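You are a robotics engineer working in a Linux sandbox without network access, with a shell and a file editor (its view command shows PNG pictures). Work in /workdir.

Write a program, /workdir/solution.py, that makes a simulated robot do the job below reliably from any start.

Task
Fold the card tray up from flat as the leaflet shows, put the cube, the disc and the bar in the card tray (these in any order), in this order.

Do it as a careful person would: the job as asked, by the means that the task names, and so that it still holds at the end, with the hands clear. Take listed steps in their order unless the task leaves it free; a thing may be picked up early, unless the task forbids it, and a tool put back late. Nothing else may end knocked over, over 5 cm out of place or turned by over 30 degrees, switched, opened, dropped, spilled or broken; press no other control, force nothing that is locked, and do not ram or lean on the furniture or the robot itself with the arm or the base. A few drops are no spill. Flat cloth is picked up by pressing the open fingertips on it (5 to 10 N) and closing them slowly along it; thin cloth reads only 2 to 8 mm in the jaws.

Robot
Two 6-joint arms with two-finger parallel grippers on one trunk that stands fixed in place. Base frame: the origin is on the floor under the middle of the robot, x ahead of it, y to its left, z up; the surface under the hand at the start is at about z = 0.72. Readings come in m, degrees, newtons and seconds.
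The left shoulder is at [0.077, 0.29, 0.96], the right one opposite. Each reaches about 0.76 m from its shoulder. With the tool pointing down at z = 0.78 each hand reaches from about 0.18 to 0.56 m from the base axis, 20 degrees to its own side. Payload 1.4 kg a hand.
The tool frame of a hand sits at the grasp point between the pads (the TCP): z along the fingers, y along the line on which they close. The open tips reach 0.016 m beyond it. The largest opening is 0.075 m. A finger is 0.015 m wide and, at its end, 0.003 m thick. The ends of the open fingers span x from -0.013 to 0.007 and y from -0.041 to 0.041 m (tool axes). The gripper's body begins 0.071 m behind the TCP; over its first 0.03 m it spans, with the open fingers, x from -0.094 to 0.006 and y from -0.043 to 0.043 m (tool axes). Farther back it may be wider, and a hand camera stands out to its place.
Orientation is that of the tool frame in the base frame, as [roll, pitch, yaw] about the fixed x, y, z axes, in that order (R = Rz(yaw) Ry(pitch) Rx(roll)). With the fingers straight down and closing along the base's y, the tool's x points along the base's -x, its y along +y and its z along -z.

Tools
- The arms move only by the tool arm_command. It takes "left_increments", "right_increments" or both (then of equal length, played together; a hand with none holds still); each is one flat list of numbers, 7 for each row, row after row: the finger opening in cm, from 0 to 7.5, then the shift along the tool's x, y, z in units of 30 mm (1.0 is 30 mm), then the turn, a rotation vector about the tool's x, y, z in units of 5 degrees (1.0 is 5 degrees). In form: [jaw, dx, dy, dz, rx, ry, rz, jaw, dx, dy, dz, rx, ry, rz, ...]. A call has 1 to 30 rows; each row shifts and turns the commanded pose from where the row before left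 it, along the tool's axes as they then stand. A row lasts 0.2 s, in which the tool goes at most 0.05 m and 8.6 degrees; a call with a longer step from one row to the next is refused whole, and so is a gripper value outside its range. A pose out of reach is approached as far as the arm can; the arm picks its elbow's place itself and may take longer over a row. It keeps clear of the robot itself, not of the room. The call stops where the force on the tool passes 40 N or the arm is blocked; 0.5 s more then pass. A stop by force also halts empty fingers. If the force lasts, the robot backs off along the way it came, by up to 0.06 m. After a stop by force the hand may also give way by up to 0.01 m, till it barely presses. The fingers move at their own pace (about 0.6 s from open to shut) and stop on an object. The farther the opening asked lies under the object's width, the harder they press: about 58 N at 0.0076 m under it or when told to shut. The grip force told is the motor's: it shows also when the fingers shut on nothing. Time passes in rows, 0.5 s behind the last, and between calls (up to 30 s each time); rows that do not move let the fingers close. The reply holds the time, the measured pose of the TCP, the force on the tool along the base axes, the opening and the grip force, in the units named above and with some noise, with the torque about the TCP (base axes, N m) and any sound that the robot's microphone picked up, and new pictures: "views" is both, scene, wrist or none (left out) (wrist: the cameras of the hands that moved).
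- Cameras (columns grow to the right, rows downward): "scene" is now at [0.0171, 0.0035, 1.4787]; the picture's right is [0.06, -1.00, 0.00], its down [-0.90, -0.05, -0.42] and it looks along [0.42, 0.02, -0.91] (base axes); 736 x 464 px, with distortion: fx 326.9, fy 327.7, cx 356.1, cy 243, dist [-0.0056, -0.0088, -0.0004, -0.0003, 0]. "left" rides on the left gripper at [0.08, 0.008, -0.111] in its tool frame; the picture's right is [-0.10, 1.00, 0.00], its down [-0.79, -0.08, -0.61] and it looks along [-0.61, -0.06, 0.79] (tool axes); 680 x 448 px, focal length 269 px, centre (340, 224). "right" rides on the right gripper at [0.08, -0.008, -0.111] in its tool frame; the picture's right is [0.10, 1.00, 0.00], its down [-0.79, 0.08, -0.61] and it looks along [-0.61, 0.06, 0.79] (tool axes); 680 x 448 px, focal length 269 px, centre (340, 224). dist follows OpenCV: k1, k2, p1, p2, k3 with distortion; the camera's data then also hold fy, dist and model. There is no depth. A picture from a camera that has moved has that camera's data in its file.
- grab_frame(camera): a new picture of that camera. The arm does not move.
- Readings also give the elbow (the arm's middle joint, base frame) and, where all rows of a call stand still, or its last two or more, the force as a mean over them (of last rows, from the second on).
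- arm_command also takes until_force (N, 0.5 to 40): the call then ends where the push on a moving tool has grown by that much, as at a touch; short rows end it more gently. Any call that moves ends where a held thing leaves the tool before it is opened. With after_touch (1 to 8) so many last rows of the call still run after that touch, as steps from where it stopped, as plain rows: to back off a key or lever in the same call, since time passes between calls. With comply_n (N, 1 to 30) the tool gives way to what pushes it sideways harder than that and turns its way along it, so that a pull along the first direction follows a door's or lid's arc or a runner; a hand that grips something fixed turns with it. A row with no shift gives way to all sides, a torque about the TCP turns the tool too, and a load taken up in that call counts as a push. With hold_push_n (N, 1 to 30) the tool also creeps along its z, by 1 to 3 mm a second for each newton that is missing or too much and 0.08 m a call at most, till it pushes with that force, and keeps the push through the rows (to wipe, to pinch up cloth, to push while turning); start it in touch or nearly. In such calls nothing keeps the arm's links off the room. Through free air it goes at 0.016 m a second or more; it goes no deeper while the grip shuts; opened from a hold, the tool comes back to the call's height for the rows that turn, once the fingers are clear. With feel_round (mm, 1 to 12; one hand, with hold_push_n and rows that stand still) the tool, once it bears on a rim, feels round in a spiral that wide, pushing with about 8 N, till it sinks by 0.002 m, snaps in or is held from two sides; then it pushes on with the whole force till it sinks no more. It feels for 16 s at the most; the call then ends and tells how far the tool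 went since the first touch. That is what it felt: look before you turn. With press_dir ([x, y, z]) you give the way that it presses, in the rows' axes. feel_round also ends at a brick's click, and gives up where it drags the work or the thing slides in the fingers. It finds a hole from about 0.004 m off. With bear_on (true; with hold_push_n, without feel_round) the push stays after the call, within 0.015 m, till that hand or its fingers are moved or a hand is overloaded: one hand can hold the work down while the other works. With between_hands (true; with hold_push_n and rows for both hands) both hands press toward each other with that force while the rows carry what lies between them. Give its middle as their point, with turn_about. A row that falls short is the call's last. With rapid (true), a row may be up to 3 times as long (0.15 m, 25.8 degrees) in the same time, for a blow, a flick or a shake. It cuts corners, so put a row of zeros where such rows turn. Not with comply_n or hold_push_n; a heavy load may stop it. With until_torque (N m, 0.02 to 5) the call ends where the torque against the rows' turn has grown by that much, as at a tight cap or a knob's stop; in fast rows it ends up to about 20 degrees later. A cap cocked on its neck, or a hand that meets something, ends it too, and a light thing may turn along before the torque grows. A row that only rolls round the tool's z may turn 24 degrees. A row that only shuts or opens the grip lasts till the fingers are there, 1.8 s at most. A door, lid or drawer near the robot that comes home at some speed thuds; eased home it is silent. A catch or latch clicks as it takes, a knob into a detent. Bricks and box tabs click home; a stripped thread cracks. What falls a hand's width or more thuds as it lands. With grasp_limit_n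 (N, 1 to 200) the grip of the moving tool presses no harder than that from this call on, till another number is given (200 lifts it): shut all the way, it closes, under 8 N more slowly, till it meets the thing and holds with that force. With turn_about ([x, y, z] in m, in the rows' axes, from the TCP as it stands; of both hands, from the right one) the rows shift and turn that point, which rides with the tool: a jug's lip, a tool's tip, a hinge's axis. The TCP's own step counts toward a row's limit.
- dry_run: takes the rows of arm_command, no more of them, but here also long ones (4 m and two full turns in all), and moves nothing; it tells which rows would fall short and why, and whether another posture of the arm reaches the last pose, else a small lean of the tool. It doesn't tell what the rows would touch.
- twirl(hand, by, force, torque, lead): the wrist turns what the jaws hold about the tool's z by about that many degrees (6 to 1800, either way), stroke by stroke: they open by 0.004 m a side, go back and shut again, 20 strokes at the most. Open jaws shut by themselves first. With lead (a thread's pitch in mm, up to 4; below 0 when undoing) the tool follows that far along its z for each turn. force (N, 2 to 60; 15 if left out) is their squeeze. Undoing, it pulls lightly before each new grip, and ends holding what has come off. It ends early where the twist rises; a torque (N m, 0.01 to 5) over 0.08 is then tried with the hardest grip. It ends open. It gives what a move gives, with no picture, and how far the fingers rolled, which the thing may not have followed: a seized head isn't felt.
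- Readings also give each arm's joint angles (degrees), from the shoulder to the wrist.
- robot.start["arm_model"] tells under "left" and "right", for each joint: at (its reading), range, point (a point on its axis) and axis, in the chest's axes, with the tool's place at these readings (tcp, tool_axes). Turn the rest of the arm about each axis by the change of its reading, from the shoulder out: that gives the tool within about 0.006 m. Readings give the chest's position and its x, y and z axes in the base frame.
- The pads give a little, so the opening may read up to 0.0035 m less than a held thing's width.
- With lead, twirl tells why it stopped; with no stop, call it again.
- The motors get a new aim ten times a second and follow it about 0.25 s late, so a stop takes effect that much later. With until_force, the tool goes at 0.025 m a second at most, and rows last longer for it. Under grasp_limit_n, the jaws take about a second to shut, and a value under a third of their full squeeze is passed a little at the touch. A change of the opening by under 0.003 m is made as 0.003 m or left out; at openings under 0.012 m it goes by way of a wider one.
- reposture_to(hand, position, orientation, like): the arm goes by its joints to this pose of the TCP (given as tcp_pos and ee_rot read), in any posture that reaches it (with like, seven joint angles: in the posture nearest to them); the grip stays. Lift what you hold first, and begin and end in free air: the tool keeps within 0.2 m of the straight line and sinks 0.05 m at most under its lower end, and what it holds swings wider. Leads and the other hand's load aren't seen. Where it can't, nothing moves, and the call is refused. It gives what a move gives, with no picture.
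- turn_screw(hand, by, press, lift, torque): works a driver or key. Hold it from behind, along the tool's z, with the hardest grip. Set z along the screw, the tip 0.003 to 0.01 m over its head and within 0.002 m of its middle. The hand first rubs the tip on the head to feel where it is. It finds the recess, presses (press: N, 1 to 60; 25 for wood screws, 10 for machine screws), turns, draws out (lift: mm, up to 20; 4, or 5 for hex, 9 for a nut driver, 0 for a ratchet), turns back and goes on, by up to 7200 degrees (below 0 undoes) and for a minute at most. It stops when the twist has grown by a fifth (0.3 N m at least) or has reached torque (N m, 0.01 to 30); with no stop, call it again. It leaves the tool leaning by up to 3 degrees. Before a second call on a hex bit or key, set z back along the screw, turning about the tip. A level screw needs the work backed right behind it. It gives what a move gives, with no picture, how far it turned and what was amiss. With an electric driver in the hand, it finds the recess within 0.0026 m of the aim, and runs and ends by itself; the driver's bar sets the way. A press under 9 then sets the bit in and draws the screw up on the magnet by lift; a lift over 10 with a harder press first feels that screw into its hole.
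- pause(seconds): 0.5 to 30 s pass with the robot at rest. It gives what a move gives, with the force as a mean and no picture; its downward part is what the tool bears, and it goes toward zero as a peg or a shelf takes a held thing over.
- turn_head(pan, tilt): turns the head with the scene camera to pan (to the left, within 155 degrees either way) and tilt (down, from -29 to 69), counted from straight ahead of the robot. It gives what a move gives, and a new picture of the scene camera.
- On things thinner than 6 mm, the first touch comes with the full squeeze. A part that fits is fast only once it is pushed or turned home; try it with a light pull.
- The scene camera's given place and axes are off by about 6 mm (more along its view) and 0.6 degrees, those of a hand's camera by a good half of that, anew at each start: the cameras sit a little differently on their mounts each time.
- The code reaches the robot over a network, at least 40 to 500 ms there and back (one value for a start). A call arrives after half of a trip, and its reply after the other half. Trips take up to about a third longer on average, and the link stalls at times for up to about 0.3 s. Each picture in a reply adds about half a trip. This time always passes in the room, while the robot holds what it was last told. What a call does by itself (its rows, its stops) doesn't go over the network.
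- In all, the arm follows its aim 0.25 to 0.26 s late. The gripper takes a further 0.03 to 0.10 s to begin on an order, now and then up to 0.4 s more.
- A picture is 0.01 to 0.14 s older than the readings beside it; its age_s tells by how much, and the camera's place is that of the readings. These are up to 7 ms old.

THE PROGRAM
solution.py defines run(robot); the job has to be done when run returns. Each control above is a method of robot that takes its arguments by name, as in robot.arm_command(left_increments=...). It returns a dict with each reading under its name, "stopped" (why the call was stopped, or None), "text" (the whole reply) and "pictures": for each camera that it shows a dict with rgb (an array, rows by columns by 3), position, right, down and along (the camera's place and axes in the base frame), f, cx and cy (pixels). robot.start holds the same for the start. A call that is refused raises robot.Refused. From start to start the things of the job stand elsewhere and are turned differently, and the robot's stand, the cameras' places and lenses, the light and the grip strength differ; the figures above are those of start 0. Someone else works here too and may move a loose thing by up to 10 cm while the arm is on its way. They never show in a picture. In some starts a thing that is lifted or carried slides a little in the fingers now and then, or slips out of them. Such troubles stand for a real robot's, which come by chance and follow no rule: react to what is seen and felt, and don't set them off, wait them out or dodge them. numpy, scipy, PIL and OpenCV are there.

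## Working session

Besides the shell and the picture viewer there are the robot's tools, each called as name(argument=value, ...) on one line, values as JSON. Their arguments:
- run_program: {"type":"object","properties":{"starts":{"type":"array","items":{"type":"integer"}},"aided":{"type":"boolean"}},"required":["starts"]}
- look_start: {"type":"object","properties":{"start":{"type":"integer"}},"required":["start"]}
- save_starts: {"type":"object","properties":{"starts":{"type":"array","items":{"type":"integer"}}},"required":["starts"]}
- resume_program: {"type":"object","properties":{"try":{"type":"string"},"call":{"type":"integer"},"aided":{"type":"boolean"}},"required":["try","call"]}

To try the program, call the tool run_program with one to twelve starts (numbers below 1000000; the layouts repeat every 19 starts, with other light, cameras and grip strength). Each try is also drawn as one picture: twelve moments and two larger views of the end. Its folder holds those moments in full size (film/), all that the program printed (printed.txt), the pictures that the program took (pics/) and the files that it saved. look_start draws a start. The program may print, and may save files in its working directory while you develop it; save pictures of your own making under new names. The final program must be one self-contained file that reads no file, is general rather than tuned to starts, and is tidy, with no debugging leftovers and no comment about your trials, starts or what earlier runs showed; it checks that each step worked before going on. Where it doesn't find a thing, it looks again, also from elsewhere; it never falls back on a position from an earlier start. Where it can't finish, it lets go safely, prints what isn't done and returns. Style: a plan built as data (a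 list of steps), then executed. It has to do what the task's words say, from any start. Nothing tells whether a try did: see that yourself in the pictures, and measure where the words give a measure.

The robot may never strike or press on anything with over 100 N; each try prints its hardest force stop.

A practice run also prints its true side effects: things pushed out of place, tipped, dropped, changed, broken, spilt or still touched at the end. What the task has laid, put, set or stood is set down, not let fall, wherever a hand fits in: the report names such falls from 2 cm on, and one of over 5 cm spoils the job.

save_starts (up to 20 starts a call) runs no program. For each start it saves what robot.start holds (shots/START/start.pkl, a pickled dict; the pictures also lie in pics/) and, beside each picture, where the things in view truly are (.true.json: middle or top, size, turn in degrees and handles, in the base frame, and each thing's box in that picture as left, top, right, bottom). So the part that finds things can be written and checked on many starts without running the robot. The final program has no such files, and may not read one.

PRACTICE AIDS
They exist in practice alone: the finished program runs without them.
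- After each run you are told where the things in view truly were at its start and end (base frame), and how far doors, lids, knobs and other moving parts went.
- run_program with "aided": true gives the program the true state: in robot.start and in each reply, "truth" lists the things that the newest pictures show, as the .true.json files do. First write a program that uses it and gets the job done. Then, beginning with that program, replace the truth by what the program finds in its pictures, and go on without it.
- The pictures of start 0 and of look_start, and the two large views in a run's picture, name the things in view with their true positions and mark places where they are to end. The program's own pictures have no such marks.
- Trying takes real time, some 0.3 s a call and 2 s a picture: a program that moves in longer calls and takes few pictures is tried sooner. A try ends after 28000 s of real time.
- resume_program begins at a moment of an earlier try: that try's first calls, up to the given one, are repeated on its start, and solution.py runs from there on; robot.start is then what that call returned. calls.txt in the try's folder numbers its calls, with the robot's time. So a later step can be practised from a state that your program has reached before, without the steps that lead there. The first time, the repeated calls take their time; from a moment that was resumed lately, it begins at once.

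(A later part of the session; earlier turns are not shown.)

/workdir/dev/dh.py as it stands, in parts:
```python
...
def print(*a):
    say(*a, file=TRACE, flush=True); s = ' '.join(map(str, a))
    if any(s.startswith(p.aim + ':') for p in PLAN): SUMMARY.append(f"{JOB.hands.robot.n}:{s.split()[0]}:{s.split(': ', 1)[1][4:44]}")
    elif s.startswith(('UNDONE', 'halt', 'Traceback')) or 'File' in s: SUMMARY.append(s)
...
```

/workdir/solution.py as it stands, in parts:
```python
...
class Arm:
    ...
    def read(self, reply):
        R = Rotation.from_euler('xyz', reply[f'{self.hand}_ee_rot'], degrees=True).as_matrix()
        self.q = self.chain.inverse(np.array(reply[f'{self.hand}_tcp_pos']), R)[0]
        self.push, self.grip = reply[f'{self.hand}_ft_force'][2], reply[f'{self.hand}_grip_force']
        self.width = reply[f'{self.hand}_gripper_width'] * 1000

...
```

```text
truly, parts that move: card tray back wall turns from 90 (shut) to 0 (open) degrees: 0 at the start, 0 to 144.6 on the way, 89.7 at the end; card tray left back ear turns from 90 (shut) to 0 (open) degrees: 0 at the start, -18.5 to 151.5 on the way, 89.5 at the end; card tray right back ear turns from 90 (shut) to 0 (open) degrees: 0 at the start, -18.5 to 151.1 on the way, 89.5 at the end; card tray front wall turns from 90 (shut) to 0 (open) degrees: 0 at the start, 0 to 145.4 on the way, 89.4 at the end; card tray left outer wall turns from 90 (shut) to 0 (open) degrees: 0 at the start, -0.1 to 90.5 on the way, 89.5 at the end; card tray right outer wall turns from 90 (shut) to 0 (open) degrees: 0 at the start, -2.2 to 90.5 on the way, 89.5 at the end; card tray left wall top turns from 90 (shut) to 0 (open) degrees: 0 at the start, 0 to 94.6 on the way, 93.2 at the end; card tray right wall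 top turns from 90 (shut) to 0 (open) degrees: 0 at the start, -0.3 to 90.8 on the way, 90.2 at the end
roll the ends over and lock their tabs: the right arm finds no free way
The tray is folded and holds the three parts.

start 180: the program ran to its end; ended at 1683 s after 599 calls; force stops 0; side effects: none; picture: runs/128_start180/film.png
truly, at the start (base frame, m): card tray middle [0.442, -0.201, 0.721], turned -99.0 degrees; cube middle [0.531, 0.044, 0.736], turned 74.0 degrees; card tray inside top [0.446, -0.202, 0.723], turned -99.0 degrees; disc middle [0.392, 0.056, 0.73], turned -127.0 degrees; bar middle [0.65, -0.151, 0.729], turned 107.0 degrees; card tray front wall middle [0.355, -0.187, 0.721], turned to 0.0 degrees (shut 90.0, open 0.0); card tray left front ear middle [0.377, -0.067, 0.721], turned to 0.0 degrees (shut 90.0, open 0.0); card tray right front ear middle [0.337, -0.308, 0.721], turned to 0.0 degrees (shut 90.0, open 0.0); card tray left inner wall middle [0.472, -0.019, 0.721], turned to 0.0 degrees (shut 90.0, open 0.0); card tray left wall top middle [0.468, -0.048, 0.721], turned to 0.0 degrees (shut 90.0, open 0.0); card tray right outer wall middle [0.422, -0.325, 0.721], turned to 0.0 degrees (shut 90.0, open 0.0); card tray left outer wall middle [0.463, -0.078, 0.721], turned to 0.0 degrees (shut 90.0, open 0.0); card tray right wall top middle [0.417, -0.354, 0.721], turned to 0.0 degrees (shut 90.0, open 0.0); card tray right inner wall middle [0.413, -0.383, 0.721], turned to 0.0 degrees (shut 90.0, open 0.0); card tray back wall middle [0.529, -0.215, 0.721], turned to 0.0 degrees (shut 90.0, open 0.0); card tray right back ear middle [0.508, -0.336, 0.721], turned to 0.0 degrees (shut 90.0, open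 0.0)
truly, at the end (base frame, m): card tray middle [0.423, -0.204, 0.721], turned 80.0 degrees; cube middle [0.411, -0.256, 0.739], turned 80.0 degrees; card tray inside top [0.42, -0.204, 0.723], turned 80.0 degrees; disc middle [0.418, -0.155, 0.733], turned -128.0 degrees; bar middle [0.428, -0.201, 0.732], turned 95.0 degrees; card tray left wall top middle [0.406, -0.298, 0.774], turned to 92.7 degrees (shut 90.0, open 0.0); card tray left back ear middle [0.373, -0.292, 0.746], turned to 89.5 degrees (shut 90.0, open 0.0); card tray left outer wall middle [0.406, -0.301, 0.748], turned to 89.5 degrees (shut 90.0, open 0.0); card tray left inner wall middle [0.407, -0.294, 0.748], turned to 86.5 degrees (shut 90.0, open 0.0); card tray back wall middle [0.363, -0.193, 0.748], turned to 90.6 degrees (shut 90.0, open 0.0); card tray left front ear middle [0.44, -0.304, 0.747], turned to 89.5 degrees (shut 90.0, open 0.0); black air hose middle [0.04, -0.527, 0.724]; black hose plug middle [0.139, -0.624, 0.727], turned 45.0 degrees; leaflet middle [0.551, -0.474, 0.853], turned -145.0 degrees; red air hose middle [0.008, -0.559, 0.724]; card tray front wall middle [0.484, -0.215, 0.748], turned to 89.4 degrees (shut 90.0, open 0.0)
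truly, parts that move: card tray front wall turns from 90 (shut) to 0 (open) degrees: 0 at the start, 0 to 143.9 on the way, 89.4 at the end; card tray left front ear turns from 90 (shut) to 0 (open) degrees: 0 at the start, -16.6 to 151.5 on the way, 89.5 at the end; card tray right front ear turns from 90 (shut) to 0 (open) degrees: 0 at the start, -16.6 to 152.3 on the way, 89.5 at the end; card tray left inner wall turns from 90 (shut) to 0 (open) degrees: 0 at the start, 0 to 107.8 on the way, 86.5 at the end; card tray left wall top turns from 90 (shut) to 0 (open) degrees: 0 at the start, 0 to 94.1 on the way, 92.7 at the end; card tray right outer wall turns from 90 (shut) to 0 (open) degrees: 0 at the start, -0.4 to 90.5 on the way, 89.5 at the end; card tray left outer wall turns from 90 (shut) to 0 (open) degrees: 0 at the start, -0.1 to 90.5 on the way, 89.5 at the end; card tray right wall top turns from 90 (shut) to 0 (open) degrees: 0 at the start, 0 to 93.8 on the way, 92.2 at the end
The tray is folded and holds the three parts.

start 183: the program ran to its end; ended at 1693 s after 518 calls; force stops 0; side effects: none; picture: runs/128_start183/film.png
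truly, at the start (base frame, m): card tray middle [0.323, -0.147, 0.721], turned -164.0 degrees; cube middle [0.542, 0.105, 0.736], turned 125.0 degrees; card tray inside top [0.324, -0.151, 0.723], turned -164.0 degrees; disc middle [0.644, -0.122, 0.73], turned 100.0 degrees; bar middle [0.735, -0.018, 0.729], turned -149.0 degrees; card tray back wall middle [0.347, -0.232, 0.721], turned to 0.0 degrees (shut 90.0, open 0.0); card tray left back ear middle [0.464, -0.197, 0.721], turned to 0.0 degrees (shut 90.0, open 0.0); card tray left outer wall middle [0.443, -0.113, 0.721], turned to 0.0 degrees (shut 90.0, open 0.0); card tray front wall middle [0.299, -0.062, 0.721], turned to 0.0 degrees (shut 90.0, open 0.0); card tray right back ear middle [0.229, -0.263, 0.721], turned to 0.0 degrees (shut 90.0, open 0.0); card tray right outer wall middle [0.203, -0.181, 0.721], turned to 0.0 degrees (shut 90.0, open 0.0); card tray left wall top middle [0.472, -0.105, 0.721], turned to 0.0 degrees (shut 90.0, open 0.0); card tray left front ear middle [0.417, -0.03, 0.721], turned to 0.0 degrees (shut 90.0, open 0.0); card tray left inner wall middle [0.5, -0.097, 0.721], turned to 0.0 degrees (shut 90.0, open 0.0); card tray right front ear middle [0.182, -0.096, 0.721], turned to 0.0 degrees (shut 90.0, open 0.0); leaflet middle [0.585, -0.424, 0.853], turned -137.0 degrees
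truly, at the end (base frame, m): card tray middle [0.386, -0.062, 0.721], turned -98.0 degrees; cube middle [0.389, -0.011, 0.739], turned 111.0 degrees; card tray inside top [0.39, -0.062, 0.723], turned -98.0 degrees; disc middle [0.38, -0.103, 0.733], turned 29.0 degrees; bar middle [0.386, -0.062, 0.732], turned -98.0 degrees; black air hose middle [0.076, -0.491, 0.724]; card tray right wall top middle [0.372, -0.156, 0.774], turned to 92.2 degrees (shut 90.0, open 0.0); card tray right front ear middle [0.337, -0.151, 0.747], turned to 89.5 degrees (shut 90.0, open 0.0); black hose plug middle [0.174, -0.589, 0.727], turned 45.0 degrees; card tray right outer wall middle [0.371, -0.159, 0.748], turned to 89.5 degrees (shut 90.0, open 0.0); card tray right inner wall middle [0.372, -0.152, 0.748], turned to 87.0 degrees (shut 90.0, open 0.0); red air hose middle [0.043, -0.524, 0.724]; card tray left front ear middle [0.365, 0.038, 0.747], turned to 89.5 degrees (shut 90.0, open 0.0); card tray left wall top middle [0.4, 0.033, 0.774], turned to 92.6 degrees (shut 90.0, open 0.0); card tray right back ear middle [0.406, -0.161, 0.747], turned to 89.5 degrees (shut 90.0, open 0.0); card tray left outer wall middle [0.4, 0.036, 0.748], turned to 89.5 degrees (shut 90.0, open 0.0)
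truly, parts that move: card tray back wall turns from 90 (shut) to 0 (open) degrees: 0 at the start, 0 to 146 on the way, 89.4 at the end; card tray left back ear turns from 90 (shut) to 0 (open) degrees: 0 at the start, -22.1 to 151.7 on the way, 89.5 at the end; card tray left outer wall turns from 90 (shut) to 0 (open) degrees: 0 at the start, -0.1 to 90.5 on the way, 89.5 at the end; card tray front wall turns from 90 (shut) to 0 (open) degrees: 0 at the start, 0 to 143.8 on the way, 89.4 at the end; card tray right back ear turns from 90 (shut) to 0 (open) degrees: 0 at the start, -22.1 to 152.1 on the way, 89.5 at the end; card tray right outer wall turns from 90 (shut) to 0 (open) degrees: 0 at the start, -0.2 to 90.5 on the way, 89.5 at the end; card tray left wall top turns from 90 (shut) to 0 (open) degrees: 0 at the start, 0 to 93.9 on the way, 92.6 at the end; card tray left front ear turns from 90 (shut) to 0 (open) degrees: 0 at the start, -16.4 to 151.6 on the way, 89.5 at the end
The tray is folded and holds the three parts.

start 187: the program ran to its end; ended at 1777 s after 578 calls; force stops 0; side effects: none; picture: runs/128_start187/film.png
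truly, at the start (base frame, m): card tray middle [0.448, -0.158, 0.721], turned -158.0 degrees; cube middle [0.55, 0.2, 0.736], turned 175.0 degrees; card tray inside top [0.45, -0.161, 0.723], turned -158.0 degrees; disc middle [0.486, 0.078, 0.73], turned 108.0 degrees; bar middle [0.707, 0.012, 0.729], turned -2.0 degrees; card tray right outer wall middle [0.332, -0.204, 0.721], turned to 0.0 degrees (shut 90.0, open 0.0); card tray right wall top middle [0.304, -0.215, 0.721], turned to 0.0 degrees (shut 90.0, open 0.0); card tray right inner wall middle [0.277, -0.225, 0.721], turned to 0.0 degrees (shut 90.0, open 0.0); card tray right front ear middle [0.303, -0.122, 0.721], turned to 0.0 degrees (shut 90.0, open 0.0); card tray right back ear middle [0.367, -0.283, 0.721], turned to 0.0 degrees (shut 90.0, open 0.0); card tray front wall middle [0.416, -0.076, 0.721], turned to 0.0 degrees (shut 90.0, open 0.0); card tray back wall middle [0.481, -0.24, 0.721], turned to 0.0 degrees (shut 90.0, open 0.0); card tray left outer wall middle [0.565, -0.112, 0.721], turned to 0.0 degrees (shut 90.0, open 0.0); card tray left front ear middle [0.53, -0.032, 0.721], turned to 0.0 degrees (shut 90.0, open 0.0); card tray left back ear middle [0.594, -0.194, 0.721], turned to 0.0 degrees (shut 90.0, open 0.0); card tray left wall top middle [0.593, -0.101, 0.721], turned to 0.0 degrees (shut 90.0, open 0.0)
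truly, at the end (base frame, m): card tray middle [0.368, -0.176, 0.721], turned 104.0 degrees; cube middle [0.378, -0.221, 0.739], turned -165.0 degrees; card tray inside top [0.364, -0.177, 0.723], turned 104.0 degrees; disc middle [0.355, -0.123, 0.733], turned 98.0 degrees; bar middle [0.363, -0.18, 0.732], turned 90.0 degrees; card tray left back ear middle [0.358, -0.277, 0.747], turned to 89.5 degrees (shut 90.0, open 0.0); card tray left wall top middle [0.392, -0.268, 0.774], turned to 93.5 degrees (shut 90.0, open 0.0); black hose plug middle [0.174, -0.518, 0.727], turned 45.0 degrees; black air hose middle [0.076, -0.421, 0.724]; card tray left outer wall middle [0.392, -0.272, 0.748], turned to 89.5 degrees (shut 90.0, open 0.0); card tray back wall middle [0.308, -0.191, 0.748], turned to 89.8 degrees (shut 90.0, open 0.0); card tray left inner wall middle [0.391, -0.265, 0.748], turned to 85.7 degrees (shut 90.0, open 0.0); red hose plug middle [0.148, -0.558, 0.727], turned 45.0 degrees; red air hose middle [0.043, -0.453, 0.724]; card tray left front ear middle [0.425, -0.26, 0.747], turned to 89.5 degrees (shut 90.0, open 0.0); yellow air hose middle [0.01, -0.486, 0.724]
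truly, parts that move: card tray right outer wall turns from 90 (shut) to 0 (open) degrees: 0 at the start, -0.4 to 90.5 on the way, 89.5 at the end; card tray right wall top turns from 90 (shut) to 0 (open) degrees: 0 at the start, -0.1 to 93.9 on the way, 92.4 at the end; card tray right inner wall turns from 90 (shut) to 0 (open) degrees: 0 at the start, -0.1 to 110.1 on the way, 86.8 at the end; card tray right front ear turns from 90 (shut) to 0 (open) degrees: 0 at the start, -17.8 to 153 on the way, 89.5 at the end; card tray right back ear turns from 90 (shut) to 0 (open) degrees: 0 at the start, -20.9 to 151.9 on the way, 89.5 at the end; card tray front wall turns from 90 (shut) to 0 (open) degrees: 0 at the start, 0 to 144.3 on the way, 89.4 at the end; card tray back wall turns from 90 (shut) to 0 (open) degrees: 0 at the start, 0 to 145.5 on the way, 89.8 at the end; card tray left outer wall turns from 90 (shut) to 0 (open) degrees: 0 at the start, -0.1 to 89.9 on the way, 89.5 at the end
The tray is folded and holds the three parts.

start 188: the program ran to its end; ended at 1892 s after 648 calls; force stops 0; side effects: none; picture: runs/128_start188/film.png
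truly, at the start (base frame, m): card tray middle [0.318, -0.131, 0.721], turned -165.0 degrees; cube middle [0.403, 0.051, 0.736], turned -155.0 degrees; card tray inside top [0.319, -0.135, 0.723], turned -165.0 degrees; disc middle [0.579, -0.029, 0.73], turned 83.0 degrees; bar middle [0.715, 0.043, 0.729], turned -137.0 degrees; card tray back wall middle [0.341, -0.217, 0.721], turned to 0.0 degrees (shut 90.0, open 0.0); card tray left back ear middle [0.458, -0.184, 0.721], turned to 0.0 degrees (shut 90.0, open 0.0); card tray front wall middle [0.296, -0.046, 0.721], turned to 0.0 degrees (shut 90.0, open 0.0); card tray left front ear middle [0.414, -0.017, 0.721], turned to 0.0 degrees (shut 90.0, open 0.0); card tray right back ear middle [0.222, -0.246, 0.721], turned to 0.0 degrees (shut 90.0, open 0.0); card tray left outer wall middle [0.439, -0.1, 0.721], turned to 0.0 degrees (shut 90.0, open 0.0); card tray right outer wall middle [0.197, -0.163, 0.721], turned to 0.0 degrees (shut 90.0, open 0.0); card tray left wall top middle [0.468, -0.092, 0.721], turned to 0.0 degrees (shut 90.0, open 0.0); card tray left inner wall middle [0.497, -0.085, 0.721], turned to 0.0 degrees (shut 90.0, open 0.0); card tray right front ear middle [0.178, -0.078, 0.721], turned to 0.0 degrees (shut 90.0, open 0.0); leaflet middle [0.647, -0.339, 0.853], turned -124.0 degrees
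truly, at the end (base frame, m): card tray middle [0.337, -0.223, 0.721], turned 91.0 degrees; cube middle [0.33, -0.174, 0.739], turned -180.0 degrees; card tray inside top [0.333, -0.223, 0.723], turned 91.0 degrees; disc middle [0.333, -0.272, 0.733], turned 121.0 degrees; bar middle [0.338, -0.221, 0.732], turned -118.0 degrees; card tray left wall top middle [0.339, -0.318, 0.774], turned to 93.6 degrees (shut 90.0, open 0.0); card tray left outer wall middle [0.339, -0.322, 0.748], turned to 89.5 degrees (shut 90.0, open 0.0); card tray left inner wall middle [0.339, -0.314, 0.748], turned to 85.6 degrees (shut 90.0, open 0.0); card tray back wall middle [0.276, -0.224, 0.748], turned to 90.3 degrees (shut 90.0, open 0.0); black air hose middle [0.076, -0.491, 0.724]; card tray front wall middle [0.399, -0.222, 0.748], turned to 89.4 degrees (shut 90.0, open 0.0); black hose plug middle [0.174, -0.589, 0.727], turned 45.0 degrees; card tray right wall top middle [0.335, -0.128, 0.774], turned to 92.3 degrees (shut 90.0, open 0.0); red air hose middle [0.043, -0.524, 0.724]; card tray right inner wall middle [0.335, -0.132, 0.748], turned to 86.9 degrees (shut 90.0, open 0.0); card tray right outer wall middle [0.335, -0.125, 0.748], turned to 89.5 degrees (shut 90.0, open 0.0)
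truly, parts that move: card tray back wall turns from 90 (shut) to 0 (open) degrees: 0 at the start, 0 to 145.1 on the way, 90.3 at the end; card tray left back ear turns from 90 (shut) to 0 (open) degrees: 0 at the start, -19.8 to 152.5 on the way, 89.5 at the end; card tray front wall turns from 90 (shut) to 0 (open) degrees: 0 at the start, 0 to 145.7 on the way, 89.4 at the end; card tray left front ear turns from 90 (shut) to 0 (open) degrees: 0 at the start, -21.3 to 152.1 on the way, 89.5 at the end; card tray right back ear turns from 90 (shut) to 0 (open) degrees: 0 at the start, -19.8 to 151.7 on the way, 89.5 at the end; card tray left outer wall turns from 90 (shut) to 0 (open) degrees: 0 at the start, -0.1 to 90.2 on the way, 89.5 at the end; card tray right outer wall turns from 90 (shut) to 0 (open) degrees: 0 at the start, -0.1 to 90.6 on the way, 89.5 at the end; card tray left wall top turns from 90 (shut) to 0 (open) degrees: 0 at the start, 0 to 94.9 on the way, 93.6 at the end
stand the long walls up: the right arm was held up: out of reach
stand the long walls up: the right arm was held up: out of reach
stand the long walls up: the right arm was held up: out of reach
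roll the ends over and lock their tabs: the right arm was held up: out of reach
roll the ends over and lock their tabs: the right arm finds no free way
roll the ends over and lock their tabs: the right arm finds no free way
The tray is folded and holds the three parts.

start 189: the program ran to its end; ended at 1712 s after 593 calls; force stops 0; side effects: none; picture: runs/128_start189/film.png
truly, at the start (base frame, m): card tray middle [0.455, -0.091, 0.721], turned -166.0 degrees; cube middle [0.688, 0.019, 0.736], turned 19.0 degrees; card tray inside top [0.456, -0.095, 0.723], turned -166.0 degrees; disc middle [0.667, 0.119, 0.73], turned 31.0 degrees; bar middle [0.632, 0.239, 0.729], turned -3.0 degrees; card tray right wall top middle [0.304, -0.127, 0.721], turned to 0.0 degrees (shut 90.0, open 0.0); card tray right inner wall middle [0.276, -0.134, 0.721], turned to 0.0 degrees (shut 90.0, open 0.0); card tray right outer wall middle [0.333, -0.12, 0.721], turned to 0.0 degrees (shut 90.0, open 0.0); card tray right back ear middle [0.357, -0.204, 0.721], turned to 0.0 degrees (shut 90.0, open 0.0); card tray right front ear middle [0.316, -0.035, 0.721], turned to 0.0 degrees (shut 90.0, open 0.0); card tray front wall middle [0.434, -0.005, 0.721], turned to 0.0 degrees (shut 90.0, open 0.0); card tray back wall middle [0.476, -0.177, 0.721], turned to 0.0 degrees (shut 90.0, open 0.0); card tray left front ear middle [0.553, 0.022, 0.721], turned to 0.0 degrees (shut 90.0, open 0.0); card tray left outer wall middle [0.576, -0.061, 0.721], turned to 0.0 degrees (shut 90.0, open 0.0); black air hose middle [0.182, -0.385, 0.724]; card tray left back ear middle [0.594, -0.146, 0.721], turned to 0.0 degrees (shut 90.0, open 0.0)
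truly, at the end (base frame, m): card tray middle [0.381, -0.066, 0.721], turned -105.0 degrees; cube middle [0.383, -0.125, 0.739], turned 33.0 degrees; card tray inside top [0.385, -0.067, 0.723], turned -105.0 degrees; disc middle [0.388, -0.016, 0.733], turned 39.0 degrees; bar middle [0.384, -0.069, 0.732], turned -92.0 degrees; black air hose middle [0.182, -0.385, 0.724]; red air hose middle [0.149, -0.418, 0.724]; black hose plug middle [0.281, -0.483, 0.727], turned 45.0 degrees; yellow air hose middle [0.116, -0.451, 0.724]; red hose plug middle [0.254, -0.523, 0.727], turned 45.0 degrees; yellow hose plug middle [0.221, -0.556, 0.727], turned 45.0 degrees; card tray right wall top middle [0.356, -0.158, 0.774], turned to 92.4 degrees (shut 90.0, open 0.0); card tray right outer wall middle [0.355, -0.161, 0.748], turned to 89.5 degrees (shut 90.0, open 0.0); card tray right inner wall middle [0.357, -0.154, 0.748], turned to 86.8 degrees (shut 90.0, open 0.0); card tray left wall top middle [0.406, 0.026, 0.774], turned to 92.5 degrees (shut 90.0, open 0.0); card tray left outer wall middle [0.407, 0.029, 0.748], turned to 89.5 degrees (shut 90.0, open 0.0)
truly, parts that move: card tray right wall top turns from 90 (shut) to 0 (open) degrees: 0 at the start, 0 to 93.9 on the way, 92.4 at the end; card tray right inner wall turns from 90 (shut) to 0 (open) degrees: 0 at the start, 0 to 110.3 on the way, 86.8 at the end; card tray right outer wall turns from 90 (shut) to 0 (open) degrees: 0 at the start, -0.1 to 90.6 on the way, 89.5 at the end; card tray right back ear turns from 90 (shut) to 0 (open) degrees: 0 at the start, -18.6 to 151.6 on the way, 89.5 at the end; card tray right front ear turns from 90 (shut) to 0 (open) degrees: 0 at the start, -6.7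 to 152.6 on the way, 89.5 at the end; card tray front wall turns from 90 (shut) to 0 (open) degrees: 0 at the start, 0 to 139.5 on the way, 90.3 at the end; card tray back wall turns from 90 (shut) to 0 (open) degrees: 0 at the start, 0 to 144.6 on the way, 89.9 at the end; card tray left front ear turns from 90 (shut) to 0 (open) degrees: 0 at the start, -6.7 to 151.6 on the way, 89.5 at the end
The tray is folded and holds the three parts.

start 192: the program ran to its end; ended at 1673 s after 575 calls; force stops 0; side effects: none; picture: runs/128_start192/film.png
truly, at the start (base frame, m): card tray middle [0.429, -0.195, 0.721], turned -111.0 degrees; cube middle [0.526, 0.097, 0.736], turned -98.0 degrees; card tray inside top [0.433, -0.197, 0.723], turned -111.0 degrees; disc middle [0.707, 0.04, 0.73], turned -138.0 degrees; bar middle [0.657, 0.102, 0.729], turned -77.0 degrees; card tray front wall middle [0.347, -0.164, 0.721], turned to 0.0 degrees (shut 90.0, open 0.0); card tray right front ear middle [0.305, -0.278, 0.721], turned to 0.0 degrees (shut 90.0, open 0.0); card tray right outer wall middle [0.385, -0.312, 0.721], turned to 0.0 degrees (shut 90.0, open 0.0); card tray right wall top middle [0.374, -0.34, 0.721], turned to 0.0 degrees (shut 90.0, open 0.0); card tray left front ear middle [0.392, -0.05, 0.721], turned to 0.0 degrees (shut 90.0, open 0.0); card tray back wall middle [0.512, -0.226, 0.721], turned to 0.0 degrees (shut 90.0, open 0.0); card tray left outer wall middle [0.474, -0.078, 0.721], turned to 0.0 degrees (shut 90.0, open 0.0); card tray right inner wall middle [0.364, -0.367, 0.721], turned to 0.0 degrees (shut 90.0, open 0.0); card tray right back ear middle [0.467, -0.34, 0.721], turned to 0.0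 degrees (shut 90.0, open 0.0); card tray left wall top middle [0.484, -0.05, 0.721], turned to 0.0 degrees (shut 90.0, open 0.0); card tray left back ear middle [0.554, -0.112, 0.721], turned to 0.0 degrees (shut 90.0, open 0.0)
truly, at the end (base frame, m): card tray middle [0.346, -0.183, 0.721], turned -86.0 degrees; cube middle [0.344, -0.134, 0.739], turned -86.0 degrees; card tray inside top [0.35, -0.183, 0.723], turned -86.0 degrees; disc middle [0.345, -0.236, 0.733], turned -139.0 degrees; bar middle [0.348, -0.188, 0.732], turned -88.0 degrees; card tray right wall top middle [0.352, -0.278, 0.774], turned to 92.5 degrees (shut 90.0, open 0.0); black air hose middle [0.147, -0.421, 0.724]; card tray right outer wall middle [0.352, -0.281, 0.748], turned to 89.5 degrees (shut 90.0, open 0.0); card tray right inner wall middle [0.352, -0.274, 0.748], turned to 86.8 degrees (shut 90.0, open 0.0); red air hose middle [0.114, -0.453, 0.724]; black hose plug middle [0.245, -0.518, 0.727], turned 45.0 degrees; card tray front wall middle [0.285, -0.187, 0.748], turned to 90.6 degrees (shut 90.0, open 0.0); black hose plug middle [0.049, -0.322, 0.727], turned -135.0 degrees; yellow air hose middle [0.081, -0.486, 0.724]; red hose plug middle [0.219, -0.558, 0.727], turned 45.0 degrees; yellow hose plug middle [0.186, -0.592, 0.727], turned 45.0 degrees
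truly, parts that move: card tray front wall turns from 90 (shut) to 0 (open) degrees: 0 at the start, 0 to 144.6 on the way, 90.6 at the end; card tray right front ear turns from 90 (shut) to 0 (open) degrees: 0 at the start, -18.4 to 151.5 on the way, 89.5 at the end; card tray right outer wall turns from 90 (shut) to 0 (open) degrees: 0 at the start, 0 to 90.4 on the way, 89.5 at the end; card tray right wall top turns from 90 (shut) to 0 (open) degrees: 0 at the start, -0.1 to 94.1 on the way, 92.5 at the end; card tray left front ear turns from 90 (shut) to 0 (open) degrees: 0 at the start, -18.4 to 151.7 on the way, 89.5 at the end; card tray back wall turns from 90 (shut) to 0 (open) degrees: 0 at the start, 0 to 143.1 on the way, 89.4 at the end; card tray left outer wall turns from 90 (shut) to 0 (open) degrees: 0 at the start, -0.1 to 90.5 on the way, 89.5 at the end; card tray right inner wall turns from 90 (shut) to 0 (open) degrees: 0 at the start, 0 to 110.6 on the way, 86.8 at the end
The tray is folded and holds the three parts.
```

```bash
cd /workdir/runs; grep -c "out of reach" 09[5-9]_*/printed.txt 10[0-5]_*/printed.txt 117_*/printed.txt 128_*/printed.txt | grep -v ":0"; grep -c "no free way" 10[0-5]_*/printed.txt 117_*/printed.txt 128_*/printed.txt | grep -v ":0" | tr '\n' ' '; echo; grep -n reposture 128_start188/calls.txt | cut -d: -f2 | tr '\n' ';'; echo; awk 'NR>=42 && NR<150 {printf "%s:%.1f%s ", $1, $2-p, substr($4,1,1)} {p=$2}' 128_start188/calls.txt; cd ../dev; python - <<'E'
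import cv2, numpy as np, glob
out=[]
for d in sorted(glob.glob('/workdir/runs/128_*')):
    f=sorted(glob.glob(d+'/pics/*scene.png'))[-1]; a=cv2.imread(f)[130:400,210:540]; a=np.clip(a*1.25,0,255).astype(np.uint8); cv2.putText(a,d[-3:],(5,18),0,.6,(0,255,255),2); out.append(a)
cv2.imwrite('o1.png',np.vstack([np.hstack(out[k:k+4]) for k in (0,4,8)]))
E
```

```text
105_start150/printed.txt:2
128_start188/printed.txt:4
105_start150/printed.txt:1 117_start167/printed.txt:1 117_start169/printed.txt:1 128_start179/printed.txt:1 128_start188/printed.txt:2 
224 609.7 s reposture_to;235 639.7 s reposture_to;246 669.3 s reposture_to;441 1321.2 s reposture_to;
42:0.1g 43:10.5a 44:0.1g 45:2.2a 46:1.2a 47:1.2a 48:1.5a 49:0.8a 50:0.8a 51:0.9a 52:0.8a 53:1.0a 54:0.9a 55:1.4a 56:0.8a 57:1.6a 58:0.8a 59:12.6p 60:1.1a 61:0.8a 62:12.6p 63:1.1a 64:12.6p 65:2.4a 66:3.5a 67:0.1g 68:4.2a 69:0.2g 70:7.0a 71:0.2g 72:1.9a 73:1.3a 74:1.8a 75:0.8a 76:0.9a 77:1.3a 78:1.4a 79:0.8a 80:1.0a 81:1.5a 82:0.8a 83:1.6a 84:1.5a 85:12.6p 86:1.0a 87:12.6p 88:1.2a 89:12.6p 90:2.8a 91:3.5a 92:0.1g 93:4.2a 94:0.1g 95:7.4a 96:0.1g 97:2.0a 98:2.2a 99:0.9a 100:0.8a 101:1.4a 102:0.8a 103:1.0a 104:1.1a 105:0.8a 106:1.6a 107:0.9a 108:1.6a 109:1.6a 110:12.7p 111:1.0a 112:12.6p 113:1.1a 114:0.8a 115:12.6p 116:2.9a 117:3.4a 118:0.1g 119:4.2a 120:0.1g 121:7.2a 122:0.2g 123:2.5a 124:3.3a 125:1.6a 126:0.8a 127:1.5a 128:0.8a 129:1.5a 130:0.8a 131:0.8a 132:15.7p 133:1.6a 134:1.6a 135:0.9a 136:0.8a 137:2.0a 138:3.5a 139:0.1g 140:4.0a 141:0.1g 142:7.5a 143:0.2g 144:2.2a 145:1.4a 146:0.8a 147:1.0a 148:0.8a 149:1.3a 
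```

View /workdir/dev/o1.png

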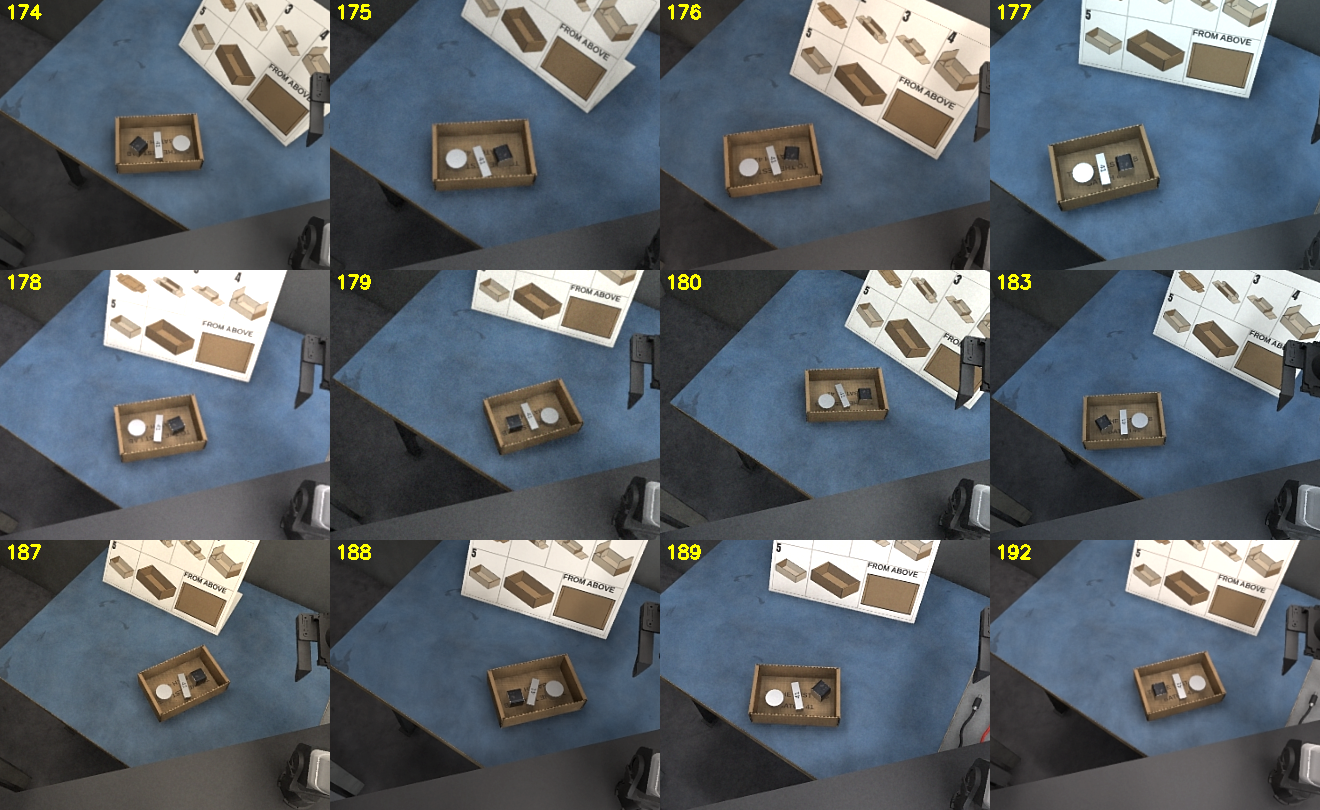

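```bash
cd /workdir; diff solution.py dev/bak/solution_128.py && echo SAME; wc -l solution.py; python -c "import ast;ast.parse(open('solution.py').read());print('parses')"; grep -nE "open\(|pickle|truth|imwrite|\.save\(|json|TODO|debug" solution.py | head; awk 'length>130' solution.py | wc -l; grep -n "^import\|^from" solution.py; grep -n "print(" solution.py
```

```text
SAME
1847 solution.py
parses
0
6:import re
7:from collections import Counter, defaultdict
8:from contextlib import contextmanager, suppress
9:from copy import copy
10:from dataclasses import dataclass, replace
11:from functools import partial
12:from itertools import accumulate, chain, cycle, product
14:import cv2
15:import numpy as np
16:from scipy.ndimage import map_coordinates
17:from scipy.optimize import least_squares
18:from scipy.spatial import ConvexHull
19:from scipy.spatial.transform import Rotation
1836:                print(f'{step.aim}: {trouble}')
1847:    print('Not done: ' + '; '.join(step.aim for step in undone) if undone else 'The tray is folded and holds the three parts.')
```

```bash
cd /workdir; grep -niE "start [0-9]|trial|earlier run|tried|run [0-9]" solution.py | head -20; ls | head -40; ls -d */ | tail -20
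```

```text
428:                trial = thing.changed(sign * size * step)
429:                best, thing = max((best, thing), (score(trial), trial), key=lambda pair: pair[0])
502:        trials = grid(*[np.arange(-6, 7) * step / 1000] * 2, turns, depths)
503:        shifts, sinks = trials[:, :3] - trials[:, 3:] * ray * (1, 1, 0) / ray[2] / 1000, sunk + trials[:, 3]
1399:    onward, tried = np.full(len(stations), np.inf), [thing.frame.pose]
1408:        if apart(move[2], tried).min() > 0.04:
1411:            tried.append(move[2])
__pycache__
dev
pics
runs
shots
solution.py
start0
tmp
__pycache__/
dev/
pics/
runs/
shots/
start0/
tmp/
```

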